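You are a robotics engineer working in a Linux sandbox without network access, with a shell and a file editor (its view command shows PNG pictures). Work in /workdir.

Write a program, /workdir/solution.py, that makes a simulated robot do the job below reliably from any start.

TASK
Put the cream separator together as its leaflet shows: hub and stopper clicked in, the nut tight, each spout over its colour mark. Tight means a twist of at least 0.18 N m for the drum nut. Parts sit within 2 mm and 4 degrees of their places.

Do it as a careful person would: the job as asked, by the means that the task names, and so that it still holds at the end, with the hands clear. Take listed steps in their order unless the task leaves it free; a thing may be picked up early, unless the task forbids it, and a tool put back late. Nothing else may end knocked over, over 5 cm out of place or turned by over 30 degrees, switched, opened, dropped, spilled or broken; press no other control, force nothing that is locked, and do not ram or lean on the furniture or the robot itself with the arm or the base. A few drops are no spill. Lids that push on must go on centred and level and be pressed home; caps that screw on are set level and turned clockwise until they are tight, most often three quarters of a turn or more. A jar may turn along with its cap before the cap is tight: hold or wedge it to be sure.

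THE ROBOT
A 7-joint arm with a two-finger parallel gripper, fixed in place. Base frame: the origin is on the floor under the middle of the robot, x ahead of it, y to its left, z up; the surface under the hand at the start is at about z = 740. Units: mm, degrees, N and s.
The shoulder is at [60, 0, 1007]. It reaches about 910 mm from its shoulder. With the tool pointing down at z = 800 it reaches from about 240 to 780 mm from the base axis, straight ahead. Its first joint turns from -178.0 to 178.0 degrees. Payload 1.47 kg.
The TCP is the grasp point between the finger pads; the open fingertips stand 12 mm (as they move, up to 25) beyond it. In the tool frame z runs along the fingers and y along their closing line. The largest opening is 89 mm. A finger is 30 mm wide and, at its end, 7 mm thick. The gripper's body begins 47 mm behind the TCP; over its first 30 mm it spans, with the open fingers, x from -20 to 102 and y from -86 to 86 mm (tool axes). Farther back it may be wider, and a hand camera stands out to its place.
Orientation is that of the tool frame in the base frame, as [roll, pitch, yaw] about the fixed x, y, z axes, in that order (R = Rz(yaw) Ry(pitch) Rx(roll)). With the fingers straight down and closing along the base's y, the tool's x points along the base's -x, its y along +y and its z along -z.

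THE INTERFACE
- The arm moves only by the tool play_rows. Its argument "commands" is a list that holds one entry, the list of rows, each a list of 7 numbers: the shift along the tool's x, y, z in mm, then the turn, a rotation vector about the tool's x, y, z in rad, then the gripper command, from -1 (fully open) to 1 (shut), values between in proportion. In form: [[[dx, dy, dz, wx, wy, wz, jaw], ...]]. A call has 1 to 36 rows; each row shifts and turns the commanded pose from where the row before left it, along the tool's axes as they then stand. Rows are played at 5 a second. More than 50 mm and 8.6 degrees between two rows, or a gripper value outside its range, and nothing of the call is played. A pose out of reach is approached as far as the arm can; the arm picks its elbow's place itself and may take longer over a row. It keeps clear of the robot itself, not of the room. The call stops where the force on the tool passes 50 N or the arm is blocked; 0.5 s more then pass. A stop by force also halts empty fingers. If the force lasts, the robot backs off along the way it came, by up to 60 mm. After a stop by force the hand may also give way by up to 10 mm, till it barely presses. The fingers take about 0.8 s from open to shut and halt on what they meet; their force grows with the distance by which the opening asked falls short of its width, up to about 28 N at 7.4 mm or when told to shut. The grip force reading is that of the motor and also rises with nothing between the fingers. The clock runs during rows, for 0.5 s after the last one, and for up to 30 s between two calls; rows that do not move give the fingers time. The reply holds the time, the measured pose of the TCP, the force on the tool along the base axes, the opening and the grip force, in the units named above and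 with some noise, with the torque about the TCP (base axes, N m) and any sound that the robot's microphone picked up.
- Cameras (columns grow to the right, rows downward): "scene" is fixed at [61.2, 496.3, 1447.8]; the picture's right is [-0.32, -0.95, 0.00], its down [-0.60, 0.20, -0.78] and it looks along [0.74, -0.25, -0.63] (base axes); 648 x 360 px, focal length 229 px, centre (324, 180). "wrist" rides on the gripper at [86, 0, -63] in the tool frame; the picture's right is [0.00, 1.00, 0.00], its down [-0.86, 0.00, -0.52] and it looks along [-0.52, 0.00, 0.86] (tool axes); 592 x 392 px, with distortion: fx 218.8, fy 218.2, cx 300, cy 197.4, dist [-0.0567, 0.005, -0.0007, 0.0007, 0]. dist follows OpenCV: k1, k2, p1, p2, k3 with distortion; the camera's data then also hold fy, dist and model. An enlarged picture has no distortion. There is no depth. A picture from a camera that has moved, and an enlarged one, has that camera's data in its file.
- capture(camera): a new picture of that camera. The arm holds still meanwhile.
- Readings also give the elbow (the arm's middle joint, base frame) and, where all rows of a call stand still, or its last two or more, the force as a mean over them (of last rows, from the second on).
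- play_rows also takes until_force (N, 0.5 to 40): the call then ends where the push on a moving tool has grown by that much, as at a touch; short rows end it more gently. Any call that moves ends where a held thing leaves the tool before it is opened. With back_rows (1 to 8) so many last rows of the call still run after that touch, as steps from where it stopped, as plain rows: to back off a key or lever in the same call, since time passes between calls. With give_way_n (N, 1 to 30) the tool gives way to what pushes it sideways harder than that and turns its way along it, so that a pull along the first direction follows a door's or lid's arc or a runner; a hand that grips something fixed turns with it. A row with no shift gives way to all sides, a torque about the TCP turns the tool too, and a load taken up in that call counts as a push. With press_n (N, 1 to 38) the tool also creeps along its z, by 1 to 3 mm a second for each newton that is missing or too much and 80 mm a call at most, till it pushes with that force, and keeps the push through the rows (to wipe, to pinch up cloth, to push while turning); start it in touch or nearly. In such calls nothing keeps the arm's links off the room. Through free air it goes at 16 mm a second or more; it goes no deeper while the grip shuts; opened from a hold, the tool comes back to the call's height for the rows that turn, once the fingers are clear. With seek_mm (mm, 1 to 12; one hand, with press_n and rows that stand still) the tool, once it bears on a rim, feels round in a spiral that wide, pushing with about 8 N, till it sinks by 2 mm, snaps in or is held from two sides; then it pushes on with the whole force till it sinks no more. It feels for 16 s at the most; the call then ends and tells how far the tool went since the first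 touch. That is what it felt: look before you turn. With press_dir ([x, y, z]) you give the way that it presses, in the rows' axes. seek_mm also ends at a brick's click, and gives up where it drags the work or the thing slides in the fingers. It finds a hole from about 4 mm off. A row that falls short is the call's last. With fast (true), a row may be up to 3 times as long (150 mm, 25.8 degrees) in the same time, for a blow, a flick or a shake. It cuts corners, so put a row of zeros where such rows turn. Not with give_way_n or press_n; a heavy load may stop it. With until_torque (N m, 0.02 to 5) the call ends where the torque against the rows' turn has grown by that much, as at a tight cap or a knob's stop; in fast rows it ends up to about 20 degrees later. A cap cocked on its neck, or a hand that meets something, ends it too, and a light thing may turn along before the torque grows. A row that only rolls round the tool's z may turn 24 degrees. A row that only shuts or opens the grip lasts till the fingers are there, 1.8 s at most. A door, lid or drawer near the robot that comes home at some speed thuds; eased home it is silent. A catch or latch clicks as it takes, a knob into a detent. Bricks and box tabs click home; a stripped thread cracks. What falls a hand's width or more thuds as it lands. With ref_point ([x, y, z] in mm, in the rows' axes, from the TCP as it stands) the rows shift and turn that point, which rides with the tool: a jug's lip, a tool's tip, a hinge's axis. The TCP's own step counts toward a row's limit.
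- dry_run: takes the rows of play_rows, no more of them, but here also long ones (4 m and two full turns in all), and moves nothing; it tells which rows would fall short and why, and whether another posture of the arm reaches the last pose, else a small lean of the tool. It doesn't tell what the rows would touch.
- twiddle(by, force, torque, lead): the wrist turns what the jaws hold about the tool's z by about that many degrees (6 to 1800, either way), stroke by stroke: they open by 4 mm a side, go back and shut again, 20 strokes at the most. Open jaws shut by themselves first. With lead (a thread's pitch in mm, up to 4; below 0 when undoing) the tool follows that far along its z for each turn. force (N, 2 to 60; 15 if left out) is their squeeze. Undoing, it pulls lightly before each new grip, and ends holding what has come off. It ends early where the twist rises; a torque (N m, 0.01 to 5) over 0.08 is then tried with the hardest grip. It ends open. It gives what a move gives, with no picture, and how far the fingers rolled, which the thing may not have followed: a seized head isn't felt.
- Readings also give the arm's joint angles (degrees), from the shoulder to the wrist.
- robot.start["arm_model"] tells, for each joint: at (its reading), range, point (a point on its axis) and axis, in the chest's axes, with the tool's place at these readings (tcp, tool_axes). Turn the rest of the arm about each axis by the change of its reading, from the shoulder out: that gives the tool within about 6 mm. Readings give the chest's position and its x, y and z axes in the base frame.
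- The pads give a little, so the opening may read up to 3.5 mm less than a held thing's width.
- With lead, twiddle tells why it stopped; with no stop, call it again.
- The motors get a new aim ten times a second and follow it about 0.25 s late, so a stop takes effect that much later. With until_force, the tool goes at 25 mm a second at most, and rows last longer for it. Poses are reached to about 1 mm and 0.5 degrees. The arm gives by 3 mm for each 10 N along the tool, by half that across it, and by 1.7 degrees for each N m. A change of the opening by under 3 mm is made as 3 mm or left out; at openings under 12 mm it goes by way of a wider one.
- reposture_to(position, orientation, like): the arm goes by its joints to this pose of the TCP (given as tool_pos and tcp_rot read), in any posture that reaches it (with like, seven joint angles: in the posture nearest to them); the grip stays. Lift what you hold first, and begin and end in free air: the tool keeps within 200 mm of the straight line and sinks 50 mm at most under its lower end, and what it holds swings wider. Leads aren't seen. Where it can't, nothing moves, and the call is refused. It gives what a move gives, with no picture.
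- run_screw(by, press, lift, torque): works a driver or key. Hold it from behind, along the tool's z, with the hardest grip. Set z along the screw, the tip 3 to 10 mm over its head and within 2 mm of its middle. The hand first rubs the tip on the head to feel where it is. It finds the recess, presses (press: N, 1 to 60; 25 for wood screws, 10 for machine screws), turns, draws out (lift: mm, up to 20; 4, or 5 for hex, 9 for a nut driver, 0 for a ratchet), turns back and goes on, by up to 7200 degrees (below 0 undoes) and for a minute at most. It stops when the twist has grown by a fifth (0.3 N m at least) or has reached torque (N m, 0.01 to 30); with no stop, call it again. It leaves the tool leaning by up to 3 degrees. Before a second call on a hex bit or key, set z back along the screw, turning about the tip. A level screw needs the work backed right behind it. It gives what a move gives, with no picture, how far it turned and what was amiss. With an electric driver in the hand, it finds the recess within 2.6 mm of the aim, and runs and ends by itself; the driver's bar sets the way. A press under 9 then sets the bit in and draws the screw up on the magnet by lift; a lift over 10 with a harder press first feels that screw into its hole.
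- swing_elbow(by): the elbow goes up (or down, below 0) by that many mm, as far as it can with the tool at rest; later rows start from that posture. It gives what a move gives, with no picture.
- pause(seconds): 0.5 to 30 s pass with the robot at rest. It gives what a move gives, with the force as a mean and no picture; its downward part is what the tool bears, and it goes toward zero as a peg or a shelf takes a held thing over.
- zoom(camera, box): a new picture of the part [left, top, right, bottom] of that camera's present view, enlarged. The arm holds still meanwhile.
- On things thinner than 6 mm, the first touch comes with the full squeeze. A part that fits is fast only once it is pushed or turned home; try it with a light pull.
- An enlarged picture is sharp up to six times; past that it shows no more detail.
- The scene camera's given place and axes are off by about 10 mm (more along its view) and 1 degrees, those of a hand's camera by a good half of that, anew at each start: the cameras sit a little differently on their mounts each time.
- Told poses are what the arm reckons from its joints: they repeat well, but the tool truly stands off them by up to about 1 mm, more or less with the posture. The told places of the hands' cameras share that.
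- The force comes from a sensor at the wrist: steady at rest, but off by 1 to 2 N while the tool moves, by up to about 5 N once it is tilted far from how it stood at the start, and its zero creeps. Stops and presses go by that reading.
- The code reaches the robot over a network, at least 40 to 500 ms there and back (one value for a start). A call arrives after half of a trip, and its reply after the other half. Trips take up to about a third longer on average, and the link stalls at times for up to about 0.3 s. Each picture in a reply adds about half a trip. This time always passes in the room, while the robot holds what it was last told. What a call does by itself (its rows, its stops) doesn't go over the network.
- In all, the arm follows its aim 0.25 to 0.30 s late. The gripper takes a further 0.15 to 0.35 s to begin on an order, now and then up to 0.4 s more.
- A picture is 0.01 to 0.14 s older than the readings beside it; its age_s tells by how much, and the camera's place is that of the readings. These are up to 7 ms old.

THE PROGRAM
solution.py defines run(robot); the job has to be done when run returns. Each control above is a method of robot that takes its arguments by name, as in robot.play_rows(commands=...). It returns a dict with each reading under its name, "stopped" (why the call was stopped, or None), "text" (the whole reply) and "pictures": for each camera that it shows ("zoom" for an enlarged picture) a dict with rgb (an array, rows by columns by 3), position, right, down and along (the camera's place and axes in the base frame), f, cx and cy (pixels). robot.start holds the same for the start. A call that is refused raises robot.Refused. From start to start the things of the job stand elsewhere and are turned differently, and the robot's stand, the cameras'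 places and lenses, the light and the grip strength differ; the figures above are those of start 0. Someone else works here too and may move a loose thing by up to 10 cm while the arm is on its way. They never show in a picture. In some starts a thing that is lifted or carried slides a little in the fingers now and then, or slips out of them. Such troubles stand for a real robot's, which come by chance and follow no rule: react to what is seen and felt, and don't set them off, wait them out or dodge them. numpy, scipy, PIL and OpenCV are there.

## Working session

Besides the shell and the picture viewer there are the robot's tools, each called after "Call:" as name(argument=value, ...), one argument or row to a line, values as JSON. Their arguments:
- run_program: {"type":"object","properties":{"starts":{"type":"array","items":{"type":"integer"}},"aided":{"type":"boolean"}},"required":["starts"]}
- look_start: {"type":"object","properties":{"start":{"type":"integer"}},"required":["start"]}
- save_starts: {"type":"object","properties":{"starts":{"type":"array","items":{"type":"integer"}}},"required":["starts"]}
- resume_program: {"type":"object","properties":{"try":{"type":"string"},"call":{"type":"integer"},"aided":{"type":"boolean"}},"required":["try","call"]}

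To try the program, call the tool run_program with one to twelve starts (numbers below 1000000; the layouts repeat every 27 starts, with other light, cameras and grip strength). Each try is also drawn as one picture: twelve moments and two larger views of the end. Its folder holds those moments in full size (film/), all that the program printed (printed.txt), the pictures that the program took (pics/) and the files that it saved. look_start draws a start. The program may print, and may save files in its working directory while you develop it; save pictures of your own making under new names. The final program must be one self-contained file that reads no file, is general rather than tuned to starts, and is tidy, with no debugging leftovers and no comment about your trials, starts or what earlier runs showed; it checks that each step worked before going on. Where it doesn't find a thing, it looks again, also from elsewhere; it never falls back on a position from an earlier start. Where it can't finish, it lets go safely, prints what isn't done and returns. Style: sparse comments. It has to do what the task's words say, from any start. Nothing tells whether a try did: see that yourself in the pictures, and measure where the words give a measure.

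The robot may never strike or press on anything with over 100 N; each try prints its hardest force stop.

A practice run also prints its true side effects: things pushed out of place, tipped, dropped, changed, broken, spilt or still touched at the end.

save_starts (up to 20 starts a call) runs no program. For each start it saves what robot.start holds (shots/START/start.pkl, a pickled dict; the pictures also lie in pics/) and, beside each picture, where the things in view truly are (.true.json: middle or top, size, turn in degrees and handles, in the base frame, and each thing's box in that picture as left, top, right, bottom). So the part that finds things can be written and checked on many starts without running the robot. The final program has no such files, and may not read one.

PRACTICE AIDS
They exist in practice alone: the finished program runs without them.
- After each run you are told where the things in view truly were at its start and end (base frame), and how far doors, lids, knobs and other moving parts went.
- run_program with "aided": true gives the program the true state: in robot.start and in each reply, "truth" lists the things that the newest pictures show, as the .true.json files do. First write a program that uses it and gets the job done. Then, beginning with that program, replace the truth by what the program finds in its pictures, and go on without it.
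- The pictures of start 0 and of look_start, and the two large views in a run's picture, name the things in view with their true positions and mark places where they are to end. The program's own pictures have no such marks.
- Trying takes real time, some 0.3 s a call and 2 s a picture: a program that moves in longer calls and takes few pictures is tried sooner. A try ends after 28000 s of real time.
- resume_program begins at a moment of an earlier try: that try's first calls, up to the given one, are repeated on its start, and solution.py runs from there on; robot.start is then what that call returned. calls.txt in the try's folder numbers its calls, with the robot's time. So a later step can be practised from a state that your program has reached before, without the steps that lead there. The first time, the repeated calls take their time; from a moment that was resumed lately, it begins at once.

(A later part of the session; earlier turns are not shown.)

View /tmp/m.png

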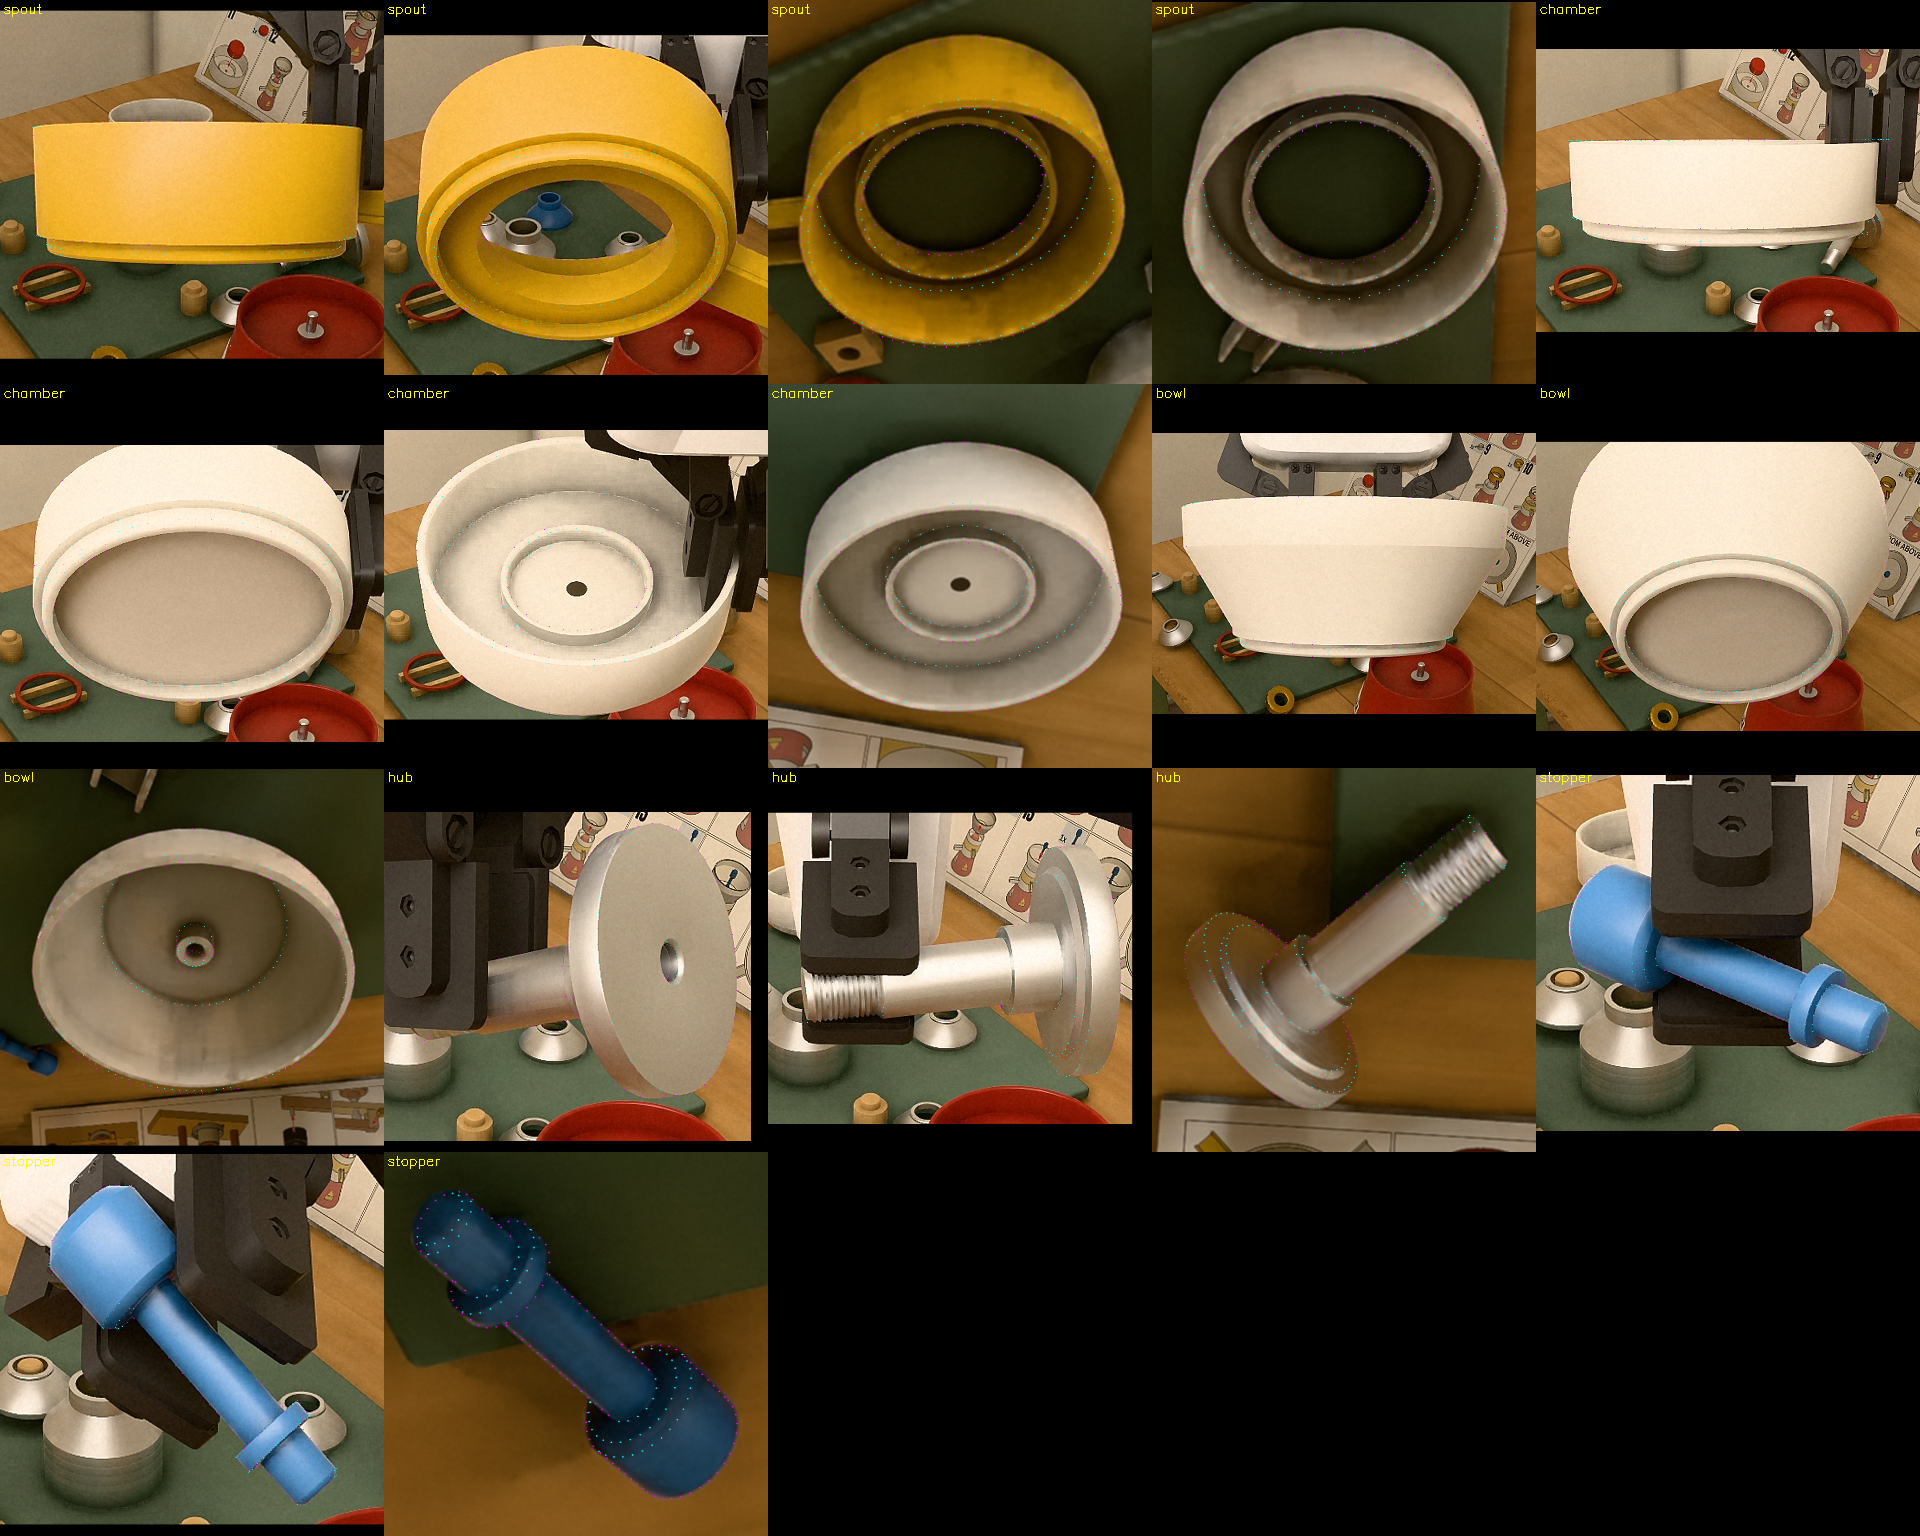

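```bash
cd /workdir && ls && cat src/a_geom.py
```

```text
dev
pics
runs
shots
solution.py
src
start0
summ.py
"""Assembles the cream separator, finding every part with the wrist camera."""
import cv2
import numpy as np
from scipy.spatial.transform import Rotation

UP = np.array([0., 0., 1.])
X_AXIS, Y_AXIS = np.eye(3)[:2]
TABLE, MAT = 740., 750.


# ---------------------------------------------------------------- geometry

def unit(v):
    v = np.asarray(v, float)
    return v / np.maximum(np.linalg.norm(v, axis=-1, keepdims=True), 1e-12)


def norm(v):
    return np.linalg.norm(v, axis=-1)


def spin(rotvec):
    return Rotation.from_rotvec(rotvec).as_matrix()


def turn(axis, degrees):
    return spin(unit(axis) * np.radians(degrees))


def rotvec(R):
    return Rotation.from_matrix(R).as_rotvec()


def heading(degrees):
    a = np.radians(degrees)
    return np.stack([np.cos(a), np.sin(a), 0 * a], -1)


def bearing(v):
    return np.degrees(np.arctan2(v[..., 1], v[..., 0]))


def wrap(degrees):
    return (degrees + 180) % 360 - 180


def angle(a, b):
    return np.degrees(np.arccos(np.clip(np.sum(unit(a) * unit(b), -1), -1, 1)))


def at_height(p, z):
    return np.array([p[0], p[1], z], float)


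def swing(a, b):
    """The shortest rotation that takes direction a to direction b."""
    axis = np.cross(a, b)
    if norm(axis) < 1e-9:
        axis = np.cross(a, X_AXIS if abs(a[0]) < .9 else Y_AXIS)
    return turn(axis, angle(a, b))


def tool_down(yaw, pitch=0.):
    """Fingers down with the camera toward `yaw`, then leaning by `pitch` to point that way."""
    x = heading(yaw)
    return np.c_[x, np.cross(-UP, x), -UP] @ turn(Y_AXIS, pitch)


class Pose:
    def __init__(self, p, R=np.eye(3)):
        self.p, self.R = np.array(p, float), np.array(R, float)

    @property
    def axis(self):
        return self.R[:, 2]

    @property
    def tilt(self):
        return float(angle(self.axis, UP))

    def __call__(self, points):
        return np.asarray(points, float) @ self.R.T + self.p

    def __mul__(self, other):
        return Pose(self(other.p), self.R @ other.R)

    def local(self, points):
        return (np.asarray(points, float) - self.p) @ self.R

    def inverse(self):
        return Pose(-self.p @ self.R, self.R.T)

    def shifted(self, d):
        return Pose(self.p + d, self.R)

    def turned(self, R, about):
        return Pose(about + R @ (self.p - about), R @ self.R)


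def box_distance(points, boxes):
    """Signed distance of each point from the nearest of the boxes (low and high corner)."""
    p = points[..., None, :]
    d = np.maximum(boxes[:, 0] - p, p - boxes[:, 1])
    return (norm(np.maximum(d, 0)) + np.minimum(d.max(-1), 0)).min(-1)


def boxes_block(boxes, points, eye):
    """Whether any box lies on the line from each point to the eye."""
    d = eye - points
    d = np.where(np.abs(d) < 1e-9, 1e-9, d)[:, None]
    a, b = (boxes[:, 0] - points[:, None]) / d, (boxes[:, 1] - points[:, None]) / d
    near, far = np.minimum(a, b).max(-1), np.maximum(a, b).min(-1)
    return ((near < far) & (far > 0) & (near < 1)).any(1)
```

```bash
cd /workdir && cat src/b_shapes.py src/c_vision.py
```

```text
# ---------------------------------------------------------------- shapes of the parts

class Shape:
    """A body of revolution, given by its section (radius, height), counter-clockwise."""

    def __init__(self, name, colour, section, lines=()):
        self.name, self.colour = name, colour
        self.a = np.array(section, float)
        self.b = np.roll(self.a, -1, 0)
        self.normal = unit((self.b - self.a)[:, ::-1] * [1, -1])
        self.radius, self.height = self.a.max(0)
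        self.middle = np.array([0, 0, self.height / 2])
        self.extent = np.hypot(self.radius, self.height / 2)
        self.lines = np.array(lines, float).reshape(-1, 2, 3)
        self.step = np.clip(self.radius / 9, 2, 5)
        self._make_creases()
        self.skin, self.skin_normal = self._make_skin(self.step * 1.6)
        self.cloud = self._make_cloud()

    def _make_creases(self):
        before = np.roll(self.normal, 1, 0)
        rows = []
        for (r, z), m, n in zip(self.a, before, self.normal):
            bend = np.degrees(np.arctan2(m[0] * n[1] - m[1] * n[0], m @ n))
            if r > 0 and abs(bend) > 12:
                count = int(max(16, 2 * np.pi * r / self.step))
                rows += [(r, z, 360 * i / count, *m, *n, bend) for i in range(count)]
        rows = np.array(rows)
        out = heading(rows[:, 2])
        self.crease = out * rows[:, :1] + UP * rows[:, 1:2]
        self.tangent = np.cross(UP, out)
        self.faces = [out * rows[:, i:i + 1] + UP * rows[:, i + 1:i + 2] for i in (3, 5)]
        self.bend = rows[:, 7]

    def _make_skin(self, step):
        points, normals = [], []
        for a, b, n in zip(self.a, self.b, self.normal):
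            count = int(norm(b - a) / step + .7)
            for r, z in a + (b - a) * ((np.arange(count) + .5) / max(count, 1))[:, None]:
                if r > 0:
                    out = heading(np.linspace(0, 360, int(2 * np.pi * r / step) + 3)[1:])
                    points.append(out * r + UP * z)
                    normals.append(out * n[0] + UP * n[1])
        return np.vstack(points), np.vstack(normals)

    def _make_cloud(self):
        points = np.vstack([self.crease[self.bend > 0], self.skin, self._line_points()[0]])
        return points[np.unique(np.round(points / (1.5 * self.step)), axis=0, return_index=True)[1]]

    def _line_points(self):
        t = np.linspace(.04, .96, 16)[:, None, None]
        a, b = self.lines[:, 0], self.lines[:, 1]
        return (a + (b - a) * t).reshape(-1, 3), np.tile(unit(b - a), (len(t), 1))

    def blocks(self, points, eye):
        """Whether the body lies between each point and the eye (both in its own frame)."""
        d = eye - points
        nr, nz = self.normal.T
        gap = np.sum(self.normal * self.a, 1) - nz * points[:, 2:]
        slope = nz * d[:, 2:]
        A = nr ** 2 * np.sum(d[:, :2] ** 2, 1)[:, None] - slope ** 2
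        B = nr ** 2 * np.sum(d[:, :2] * points[:, :2], 1)[:, None] + gap * slope
        C = nr ** 2 * np.sum(points[:, :2] ** 2, 1)[:, None] - gap ** 2
        root = np.sqrt(np.maximum(B * B - A * C, 0))
        t = (np.stack([root, -root]) - B) / np.where(np.abs(A) < 1e-9, 1e-9, A)
        r = np.hypot(points[:, :1] + t * d[:, :1], points[:, 1:2] + t * d[:, 1:2]) - self.a[:, 0]
        z = points[:, 2:] + t * d[:, 2:] - self.a[:, 1]
        along = z * nr - r * nz
        on = (np.abs(r * nr + z * nz) < .01) & (along >= 0) & (along <= norm(self.b - self.a))
        return (on & (t > 0) & (t < 1)).any((0, 2))

    def edges(self, eye):
        """Points, directions and weights of the edges that show from the eye."""
        front = [np.sum(f * (eye - self.crease), 1) > 0 for f in self.faces]
        outline = (front[0] != front[1]) & (self.bend > 0)
        keep = outline | (front[0] & front[1] & (np.abs(self.bend) > 30))
        inner = np.where(self.bend > 0, .5, .2) * np.minimum(np.abs(self.bend) / 90, 1) ** 2
        points, tangents = [self.crease[keep]], [self.tangent[keep]]
        lifts, weights = [unit(self.faces[0] + self.faces[1])[keep]], [np.where(outline, 1, inner)[keep]]
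        for a, b, n in zip(self.a, self.b, self.normal):
            count = int(norm(b - a) / self.step + .3)
            cosine = n @ (a - [0, eye[2]]) / max(n[0] * np.hypot(eye[0], eye[1]), 1e-9)
            if count and n[0] > .05 and abs(cosine) < 1:
                rz = a + (b - a) * ((np.arange(count) + .5) / count)[:, None]
                for side in (-1, 1):
                    out = heading(bearing(eye) + side * np.degrees(np.arccos(cosine)))
                    points.append(out * rz[:, :1] + UP * rz[:, 1:])
                    tangents.append(np.tile(UP * n[0] - out * n[1], (count, 1)))
                    lifts.append(np.tile(out * n[0] + UP * n[1], (count, 1)))
                    weights.append(np.ones(count))
        p, t = self._line_points()
        points, tangents = np.vstack(points + [p]), np.vstack(tangents + [t])
        weights = np.concatenate(weights + [np.ones(len(p))])
        keep = ~self.blocks(points + .2 * np.vstack(lifts + [0 * p]), eye)
        return points[keep], tangents[keep], weights[keep]

    def surface(self, eye):
        points = (self.skin + .2 * self.skin_normal)[np.sum(self.skin_normal * unit(eye - self.skin), 1) > .3]
        points = points[::len(points) // 120 + 1]
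        return points[~self.blocks(points, eye)]

    def lowest(self, R):
        """Height of the lowest point over the body's origin, for an orientation."""
        return np.min(self.a[:, 1] * R[2, 2] - self.a[:, 0] * np.sqrt(max(1 - R[2, 2] ** 2, 0)))


SPIGOT = [(47.5, 0), (50.5, 0), (53, 2.5), (53, 6), (57.5, 6)]
SPOUT = [(33, 6), (47.5, 6)] + SPIGOT + [(57.5, 42), (54.5, 42), (54.5, 9), (36, 9), (36, 20), (33, 20)]
CHUTE = [[(58, y, 22), (112, y, 15)] for y in (-11, 11)]

HOUSING = Shape('housing', 'red', [
    (0, 0), (76, 0), (76, 6), (57.5, 86), (57.5, 100), (54.5, 100), (54.5, 80), (10, 80), (10, 86),
    (4, 86), (4, 99), (3, 100), (0, 100)])
HUB = Shape('hub', 'steel', [
    (4.2, 16), (4.2, 1), (5, 0), (31, 0), (31, 7), (26, 7), (26, 10), (12, 10), (12, 24), (9, 24), (9, 60),
    (8, 60), (8, 80), (0, 80), (0, 16)])
GASKET = Shape('gasket', 'red', [(27, 0), (31, 0), (31, 4), (27, 4)])
DISC = Shape('cone disc', 'steel', [
    (23.5, 0), (25, 0), (25, 2.5), (12.5, 16), (12.5, 18), (9.6, 18), (9.6, 14), (12, 14)])
NECKED = Shape('long necked disc', 'blue', [
    (23.5, 0), (25, 0), (25, 2.5), (12.5, 16), (12.5, 24), (9.6, 24), (9.6, 14), (12, 14)])
HOOD = Shape('hood', 'steel', [
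    (27.5, 0), (31, 0), (31, 30), (17, 45), (17, 54), (13.5, 54), (13.5, 44), (27.5, 29)])
NUT = Shape('nut', 'yellow', [(8.2, 0), (17, 0), (17, 12), (8.2, 12)])
SKIM = Shape('skim milk spout', 'white', SPOUT, CHUTE)
CREAM = Shape('cream spout', 'yellow', SPOUT, CHUTE)
CHAMBER = Shape('float chamber', 'white', [(0, 6), (47.5, 6)] + SPIGOT + [
    (57.5, 32), (54.5, 32), (54.5, 9), (28, 9), (28, 15), (25.5, 15), (25.5, 9), (0, 9)])
FLOAT = Shape('float', 'red', [(0, 0), (22, 0), (24, 2), (24, 14), (22, 16), (0, 16)])
BOWL = Shape('milk bowl', 'white', [(0, 6), (47.5, 6)] + SPIGOT + [
    (80, 48), (80, 66), (77, 66), (77, 49), (55, 9), (11, 9), (11, 28), (6, 28), (6, 9), (0, 9)])
STOPPER = Shape('stopper', 'blue', [
    (0, 0), (4, 0), (5.5, 2), (5.5, 13), (9, 13), (9, 17), (5, 17), (5, 50), (8, 50), (11, 53), (11, 67),
    (8, 70), (0, 70)])
PEG = Shape('peg', 'wood', [(0, 0), (12, 0), (12, 22), (7, 22), (7, 28), (0, 28)])


# ---------------------------------------------------------------- pictures and edge fitting

def finger_tip(opening):
    """How far the finger tips stand beyond the TCP."""
    return np.sqrt(55. ** 2 - (opening / 2 - 9) ** 2) - 30.04


def hand_boxes(opening):
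    """The gripper in the tool frame: four boxes for the fingers' ends, then the rest."""
    y, z = opening / 2, finger_tip(opening)
    pairs = [[(-15, y, z - 39), (15, y + 7, z)], [(-8, y + 7, z - 39), (8, y + 13, z - 9)],
             [(-14, y - 1, z - 58), (14, y + 19, z - 39)], [(-7, y + 19, z - 70), (7, y + 31, z - 47)],
             [(-7, y + 31, z - 105), (7, y + 43, z - 58)], [(-14, min(y, 16), -50), (14, y + 5, z - 52)]]
    boxes = []
    for low, high in pairs:
        boxes += [[low, high], [(low[0], -high[1], low[2]), (high[0], -low[1], high[2])]]
    boxes += [[(-22, -51, -90), (22, 51, -47)], [(-32, -51, -175), (32, 51, -90)],
              [(-52, -19, -115), (-22, 19, -73)], [(72, -17, -95), (112, 17, -55)],
              [(30, -8, -125), (80, 8, -85)], [(-44, -44, -290), (44, 44, -175)]]
    return np.array(boxes, float)


def sample(image, uv):
    flat = np.asarray(uv, np.float32).reshape(-1, np.shape(uv)[-2], 2)
    out = cv2.remap(image, flat, None, cv2.INTER_LINEAR, borderMode=cv2.BORDER_REPLICATE)
    return out.reshape(np.shape(uv)[:-1] + image.shape[2:])


class Camera:
    """The wrist camera's place on the tool: as told, and the correction found for it."""

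    def __init__(self, start):
        self.picture = start['pictures']['wrist']
        self.told = reported_pose(start).inverse() * picture_pose(self.picture)
        self.fix = Pose(np.zeros(3))
        self.white = np.ones(3)

    @property
    def mount(self):
        return self.told * self.fix

    def box(self, tool, points, most=6.):
        """The part of the camera's picture that holds the points."""
        pic = self.picture
        h, w = pic['rgb'].shape[:2]
        p = (tool * self.mount).local(points)
        xy = np.clip(p[:, :2] / np.maximum(p[:, 2:], 1), -1.6, 1.6)
        r = np.sum(xy ** 2, 1, keepdims=True)
        uv = xy * (1 + pic['dist'][0] * r + pic['dist'][1] * r * r) * pic['f'] + [pic['cx'], pic['cy']]
        low, high = np.clip(uv.min(0), 0, [w, h]), np.clip(uv.max(0), 0, [w, h])
        half = np.array([w, h]) / 2 * max(1 / most, np.max((high - low) / [w, h]))
        centre = np.clip((low + high) / 2, half, [w, h] - half)
        return [int(round(x)) for x in (*(centre - half), *(centre + half))]


def reported_pose(reply):
    return Pose(reply['tool_pos'], Rotation.from_euler('xyz', reply['tcp_rot'], degrees=True).as_matrix())


def picture_pose(pic):
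    axes = np.c_[pic['right'], pic['down'], pic['along']]
    return Pose(pic['position'], Rotation.from_matrix(axes).as_matrix())


class View:
    def __init__(self, pic, camera, opening, things=()):
        self.camera, self.rgb = camera, np.asarray(pic['rgb'], np.float32)
        self.told = picture_pose(pic)
        self.tool = self.told * camera.told.inverse()
        self.f, self.centre = pic['f'], np.array([pic['cx'], pic['cy']]) - .5
        self.size = np.array(self.rgb.shape[1::-1])
        self.hand = hand_boxes(opening)[:13] + np.array([-1.2, 1.2])[:, None]
        self.things = list(things)
        self.smooth = cv2.GaussianBlur(self.rgb, (0, 0), .9)
        self.grain = max(1., 2.5 * float(np.median(norm(self.smooth[:, 2:] - self.smooth[:, :-2]))) / 2)
        self.cache = {}

    @property
    def pose(self):
        return self.told * self.camera.fix

    def project(self, points):
        p = self.pose.local(points)
        return p[..., :2] / np.maximum(p[..., 2:], 1) * self.f + self.centre

    def ray(self, uv):
        xy = (np.asarray(uv, float) - self.centre) / self.f
        return np.concatenate([xy, np.ones_like(xy[..., :1])], -1) @ self.pose.R.T

    def on_level(self, uv, z):
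        d, eye = self.ray(uv), self.pose.p
        return eye + d * ((z - eye[2]) / np.minimum(d[..., 2:], -1e-3))

    def scale(self, point):
        return self.f / max(self.pose.local(point)[2], 20)

    def shows(self, points, others=()):
        uv, eye = self.project(points), self.pose.p
        seen = np.all((uv > 3) & (uv < self.size - 4), 1) & (self.pose.local(points)[:, 2] > 10)
        seen &= ~boxes_block(self.hand, self.tool.local(points), self.tool.local(eye))
        for shape, pose in (*self.things, *others):
            if seen.any():
                seen[seen] = ~shape.blocks(pose.local(points[seen]), pose.local(eye))
        return seen

    def outline(self, shape, pose, others=()):
        """The shape's visible edges: points, pixels, normals in the picture and weights."""
        p, t, w = shape.edges(pose.local(self.pose.p))
        p, t = pose(p), t @ pose.R.T
        seen = self.shows(p, others)
        p, t, w = p[seen], t[seen], w[seen]
        uv = self.project(p)
        along = self.project(p + .1 * t) - uv
        length = np.minimum(norm(along) / (.1 * self.scale(pose(shape.middle))), 1)
        return p, uv, unit(along[:, ::-1] * [1, -1]), w * length

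    def nearest_edge(self, uv, normal, reach):
        """For each pixel, the offset along its normal to the likeliest edge, and its clarity."""
        steps = np.arange(-int(reach) - 3, int(reach) + 4.)
        side = normal[:, None, ::-1] * [-1.5, 1.5]
        line = uv[:, None] + normal[:, None] * steps[:, None]
        left, middle, right = (sample(self.smooth, line + k * side) for k in (-1, 0, 1))
        mean = (left + middle + right) / 3
        across = norm(mean[:, 2:] - mean[:, :-2]) / 2
        along = norm(right - left)[:, 1:-1] / 3
        before, here, after = across[:, :-2], across[:, 1:-1], across[:, 2:]
        peak = (here >= before) & (here > after) & (here > 1.7 * along[:, 1:-1])
        offset = steps[2:-2] + .5 * (before - after) / np.minimum(before - 2 * here + after, -1e-6)
        clarity = peak * here ** 2 / (here ** 2 + (2 * self.grain) ** 2)
        merit = clarity * here ** .3 * np.exp(-np.minimum((offset / reach) ** 2, 30))
        best = np.arange(len(uv)), merit.argmax(1)
        return np.where(peak[best], offset[best], 0), clarity[best]

    def misfit(self, shape, pose, reach, others=()):
        """Edge points, the directions in which they are measured, their errors (mm) and weights."""
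        p, uv, normal, w = self.outline(shape, pose, others)
        if len(p) < 3:
            return np.zeros((0, 3)), np.zeros((0, 3)), np.zeros(0), np.zeros(0), np.zeros(0)
        camera = self.pose
        offset, clarity = self.nearest_edge(uv, normal, max(reach * self.scale(pose(shape.middle)), 1.8))
        q = camera.local(p)
        direction = np.c_[normal, -np.sum(normal * q[:, :2], 1) / q[:, 2]] @ camera.R.T
        return p, direction, offset * q[:, 2] / self.f, w, clarity


def robust(error, reach):
    return 1 / (1 + (error / (.5 * reach)) ** 2) ** 2


def fit(shape, pose, views, reach=4., slack=(30, 30, 30, 30), frame=np.eye(3), others=()):
    """Draws the pose onto the edges in the views; returns it and the share of edges found.

    `slack` is how far it is expected to move: mm along the axes of `frame`, then degrees of tilt.
    """
    first = pose
    stiff = np.zeros((6, 6))
    stiff[:3, :3] = frame @ np.diag(1 / np.square(slack[:3])) @ frame.T
    own = np.outer(pose.axis, pose.axis)
    stiff[3:, 3:] = (np.eye(3) - own) / np.radians(slack[3]) ** 2 + own * (1 if len(shape.lines) else 1e5)
    for now in (reach, reach, .6 * reach, .4 * reach, max(.25 * reach, .6), .6):
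        centre = pose(shape.middle)
        p, d, error, w, clarity = map(np.concatenate, zip(*(v.misfit(shape, pose, now, others) for v in views)))
        if len(p) < 12:
            return pose, 0.
        J = np.c_[d, np.cross(p - centre, d)]
        moved = np.r_[centre - first(shape.middle), rotvec(pose.R @ first.R.T)]
        x = np.zeros(6)
        for spread in (2, 1, .7):
            k = w * clarity * robust(error - J @ x, max(spread * now, .6)) / max(now, .8) ** 2
            x = np.linalg.solve(J.T @ (J * k[:, None]) + stiff, J.T @ (k * error) - stiff @ moved)
        pose = pose.turned(spin(x[3:]), centre).shifted(x[:3])
    near = max(.5, 1.1 / max(v.scale(centre) for v in views))
    return pose, float(np.sum(w * clarity * np.exp(-((error - J @ x) / near) ** 2 / 2)) / (w.sum() + 3))
```

```bash
cd /workdir && cat dev/base.py dev/tools.py; ls dev runs
```

```text
import numpy as np, cv2, pickle, time
from scipy.spatial.transform import Rotation as Rot

UP = np.array([0., 0., 1.])
def unit(v):
    v = np.asarray(v, float)
    return v / np.maximum(np.linalg.norm(v, axis=-1, keepdims=True), 1e-12)
def rpy(v): return Rot.from_euler('xyz', v, degrees=True).as_matrix()
def turn(axis, deg): return Rot.from_rotvec(unit(axis) * np.radians(deg)).as_matrix()
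def heading(deg): return np.array([np.cos(np.radians(deg)), np.sin(np.radians(deg)), 0.])
def down(yaw, pitch=0):
    x = heading(yaw)
    return np.c_[x, np.cross(-UP, x), -UP] @ turn([0, 1, 0], pitch)

class Kinematics:
    def __init__(self, start):
        m = start['arm_model']
        self.q0 = np.radians(m['at']); self.lim = np.radians(m['range'])
        self.pt = np.array(m['point']) + start['chest position']; self.ax = unit(m['axis'])
        self.tcp = np.array(m['tcp']) + start['chest position']; self.R0 = rpy(start['tcp_rot'])
        self.K = np.cross(np.eye(3)[None], self.ax[:, None])
        self.shoulder = self.pt[0]
    def forward(self, q):
        n = len(q); R = np.tile(np.eye(3), (n, 1, 1)); t = np.zeros((n, 3)); pts, axes = [], []
        for i in range(7):
            pts.append(R @ self.pt[i] + t); axes.append(R @ self.ax[i])
            a = (q[:, i] - self.q0[i])[:, None, None]
            R = R @ (np.eye(3) + np.sin(a) * self.K[i] + (1 - np.cos(a)) * self.K[i] @ self.K[i])
            t = pts[-1] - R @ self.pt[i]
        return R @ self.tcp + t, R @ self.R0, np.stack(pts, 1), np.stack(axes, 1)
    def solve(self, p, R, q=None):
        p = np.reshape(p, (-1, 3)); R = np.reshape(R, (-1, 3, 3))
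        if q is None:
            w = p - 240 * R[:, :, 2] - self.shoulder
            az = np.arctan2(w[:, 1], w[:, 0])
            yaw = np.arctan2(R[:, 1, 0] + R[:, 0, 1], R[:, 0, 0] - R[:, 1, 1])
            q = np.tile(np.radians([0, 10, 0, 100, 0, 80, 0.]), (len(p), 1))
            q[:, 0] = az; q[:, 6] = (az - yaw + np.pi) % (2 * np.pi) - np.pi
        q = np.array(q, float).reshape(-1, 7)
        free = [0, 1, 3, 4, 5, 6]
        for _ in range(30):
            pc, Rc, pts, axes = self.forward(q)
            e = np.c_[p - pc, 250 * Rot.from_matrix(R @ Rc.transpose(0, 2, 1)).as_rotvec()]
            J = np.concatenate([np.cross(axes, pc[:, None] - pts), 250 * axes], 2)[:, free]
            dq = np.linalg.solve(J @ J.transpose(0, 2, 1) + 100 * np.eye(6), J @ e[..., None])[..., 0]
            q[:, free] += dq * np.minimum(1, .4 / (np.abs(dq).max(1, keepdims=True) + 1e-9))
            q = np.clip(q, self.lim[:, 0], self.lim[:, 1])
        return q, np.linalg.norm(e, axis=1)

class Arm:
    def __init__(s, robot):
        s.r = robot; s.take(robot.start); s.jaw = -1.
        if 'arm_model' in robot.start: s.kin = Kinematics(robot.start)
    def take(s, d):
        s.d = d
        if 'tool_pos' in d:
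            s.p = np.array(d['tool_pos'], float); s.R = rpy(d['tcp_rot'])
        return d
    def rows(s, p, R, jaw=None, step=45., ang=8.):
        if jaw is None: jaw = s.jaw
        p = np.array(p, float)
        rv = Rot.from_matrix(s.R.T @ R).as_rotvec()
        n = int(max(1, np.ceil(np.linalg.norm(p - s.p) / step), np.ceil(np.degrees(np.linalg.norm(rv)) / ang)))
        out = []; Rc = s.R
        for i in range(n):
            out.append(list(Rc.T @ (p - s.p) / n) + list(rv / n) + [jaw])
            Rc = Rc @ Rot.from_rotvec(rv / n).as_matrix()
        return [[float(x) for x in r] for r in out]
    def go(s, p, R=None, jaw=None, step=45., **kw):
        if R is None: R = s.R
        if jaw is not None: s.jaw = jaw
        rows = s.rows(p, R, step=step)
        for i in range(0, len(rows), 36):
            d = s.take(s.r.play_rows(commands=[rows[i:i + 36]], **kw))
        return d
    def grip(s, jaw):
        s.jaw = jaw
        return s.take(s.r.play_rows(commands=[[[0, 0, 0, 0, 0, 0, jaw]]]))
    def jump(s, p, R):
        q, e = s.kin.solve(p, R)
        d = s.take(s.r.reposture_to(position=[float(x) for x in p], orientation=Rot.from_matrix(R).as_euler('xyz', degrees=True).tolist(), like=np.degrees(q[0]).tolist()))
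        return d
    def show(s, tag=''):
        d = s.d; print(tag, d['stopped'], d['time_s'], d['tool_pos'], d['tcp_rot'], 'F', d['wrist_force'], d['wrist_torque'], 'w', d['grip_width'], d['grasp_force'], [int(x) for x in d['joint angles']], d.get('sound', ''))

def project(pic, P):
    P = np.atleast_2d(np.array(P, float)) - pic['position']
    x = P @ pic['right'] / (P @ pic['along']); y = P @ pic['down'] / (P @ pic['along'])
    if 'dist' in pic:
        k1, k2, p1, p2, k3 = pic['dist']; r = x * x + y * y; g = 1 + k1 * r + k2 * r * r + k3 * r ** 3
        x, y = x * g + 2 * p1 * x * y + p2 * (r + 2 * x * x), y * g + p1 * (r + 2 * y * y) + 2 * p2 * x * y
    return np.c_[pic['f'] * x + pic['cx'], pic.get('fy', pic['f']) * y + pic['cy']]

def zoom_at(robot, pic, P, k, cam='wrist'):
    h, w = pic['rgb'].shape[:2]
    u, v = project(pic, P)[0]
    u = np.clip(u, w / k / 2, w - w / k / 2); v = np.clip(v, h / k / 2, h - h / k / 2)
    return robot.zoom(camera=cam, box=[int(u - w / k / 2), int(v - h / k / 2), int(u + w / k / 2), int(v + h / k / 2)])['pictures']['zoom']

def save(name, pic, a=None):
    cv2.imwrite(name + '.png', pic['rgb'][..., ::-1])
    if a is not None: pic = dict(pic, tp=a.p, tR=a.R, width=a.d['grip_width'])
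    pickle.dump(pic, open(name + '.pkl', 'wb'))

CAMP = np.array([86., 0, -63]); CAMA = np.array([-0.52, 0, 0.86]) / np.hypot(.52, .86)
def look_pose(P, yaw, pitch, dist, off=0):
    R = down(yaw, pitch)
    a = Rot.from_euler('y', -off, degrees=True).apply(CAMA)
    return np.array(P, float) - R @ a * dist - R @ CAMP, R
def wrist_pic(a):
    pic = dict(a.r.start['pictures']['wrist']); R0 = rpy(a.r.start['tcp_rot']); p0 = np.array(a.r.start['tool_pos'])
    pic['position'] = a.p + a.R @ R0.T @ (pic['position'] - p0)
    for k in ('right', 'down', 'along'): pic[k] = a.R @ R0.T @ pic[k]
    return pic
import sys, pickle, glob, time
import numpy as np, cv2
def load_src():
    g={}
    code=''.join(open(f).read() for f in sorted(glob.glob('/workdir/src/*.py')))
    open('/tmp/allsrc.py','w').write(code)
    exec(compile(code,'/tmp/allsrc.py','exec'),g); return g
G=load_src(); globals().update({k:v for k,v in G.items() if not k.startswith('__')})
def start(s): return pickle.load(open(f'/workdir/shots/{s}/start.pkl','rb'))
def overlay(view, items, k=2, crop=None):
    im=cv2.resize(np.clip(view.rgb,0,255).astype(np.uint8)[...,::-1],None,fx=k,fy=k,interpolation=cv2.INTER_CUBIC)
    al=[]
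    for sh,po in items:
        p,uv,n,w=view.outline(sh,po)
        al.append(uv)
        for (u,v),ww in zip(uv,w):
            cv2.circle(im,(int(((u+.5)*k-.5)*16),int(((v+.5)*k-.5)*16)),14,(255,0,255) if ww>.55 else (255,255,0),-1,cv2.LINE_AA,4)
    if crop and len(np.vstack(al)):
        uv=np.vstack(al)*k; c=(uv.min(0)+uv.max(0))/2; h=max((uv.max(0)-uv.min(0)).max()*.6,10)
        M=np.array([[crop/2/h,0,crop/2-c[0]*crop/2/h],[0,crop/2/h,crop/2-c[1]*crop/2/h]])
        im=cv2.warpAffine(im,M,(crop,crop),flags=cv2.INTER_LINEAR)
    return im
def grid(ims,cols,out='/tmp/m.png',labels=None):
    h=max(i.shape[0] for i in ims); w=max(i.shape[1] for i in ims); rows=(len(ims)+cols-1)//cols
    M=np.zeros((rows*h,cols*w,3),np.uint8)
    for k,i in enumerate(ims):
        y,x=k//cols*h,k%cols*w; M[y:y+i.shape[0],x:x+i.shape[1]]=i
        if labels: cv2.putText(M,str(labels[k]),(x+3,y+13),0,0.45,(0,255,255),1)
    cv2.imwrite(out,M)
dev:
base.py
bundle.py
fix.pkl
mont.py
tools.py
v0.py
v1.py
v2.py

runs:
002_start1
004_start0
005_start0
006_start0
007_start0
008_start2
009_start2
010_start2
011_start2
012_start4
012_start7
012_start9
```

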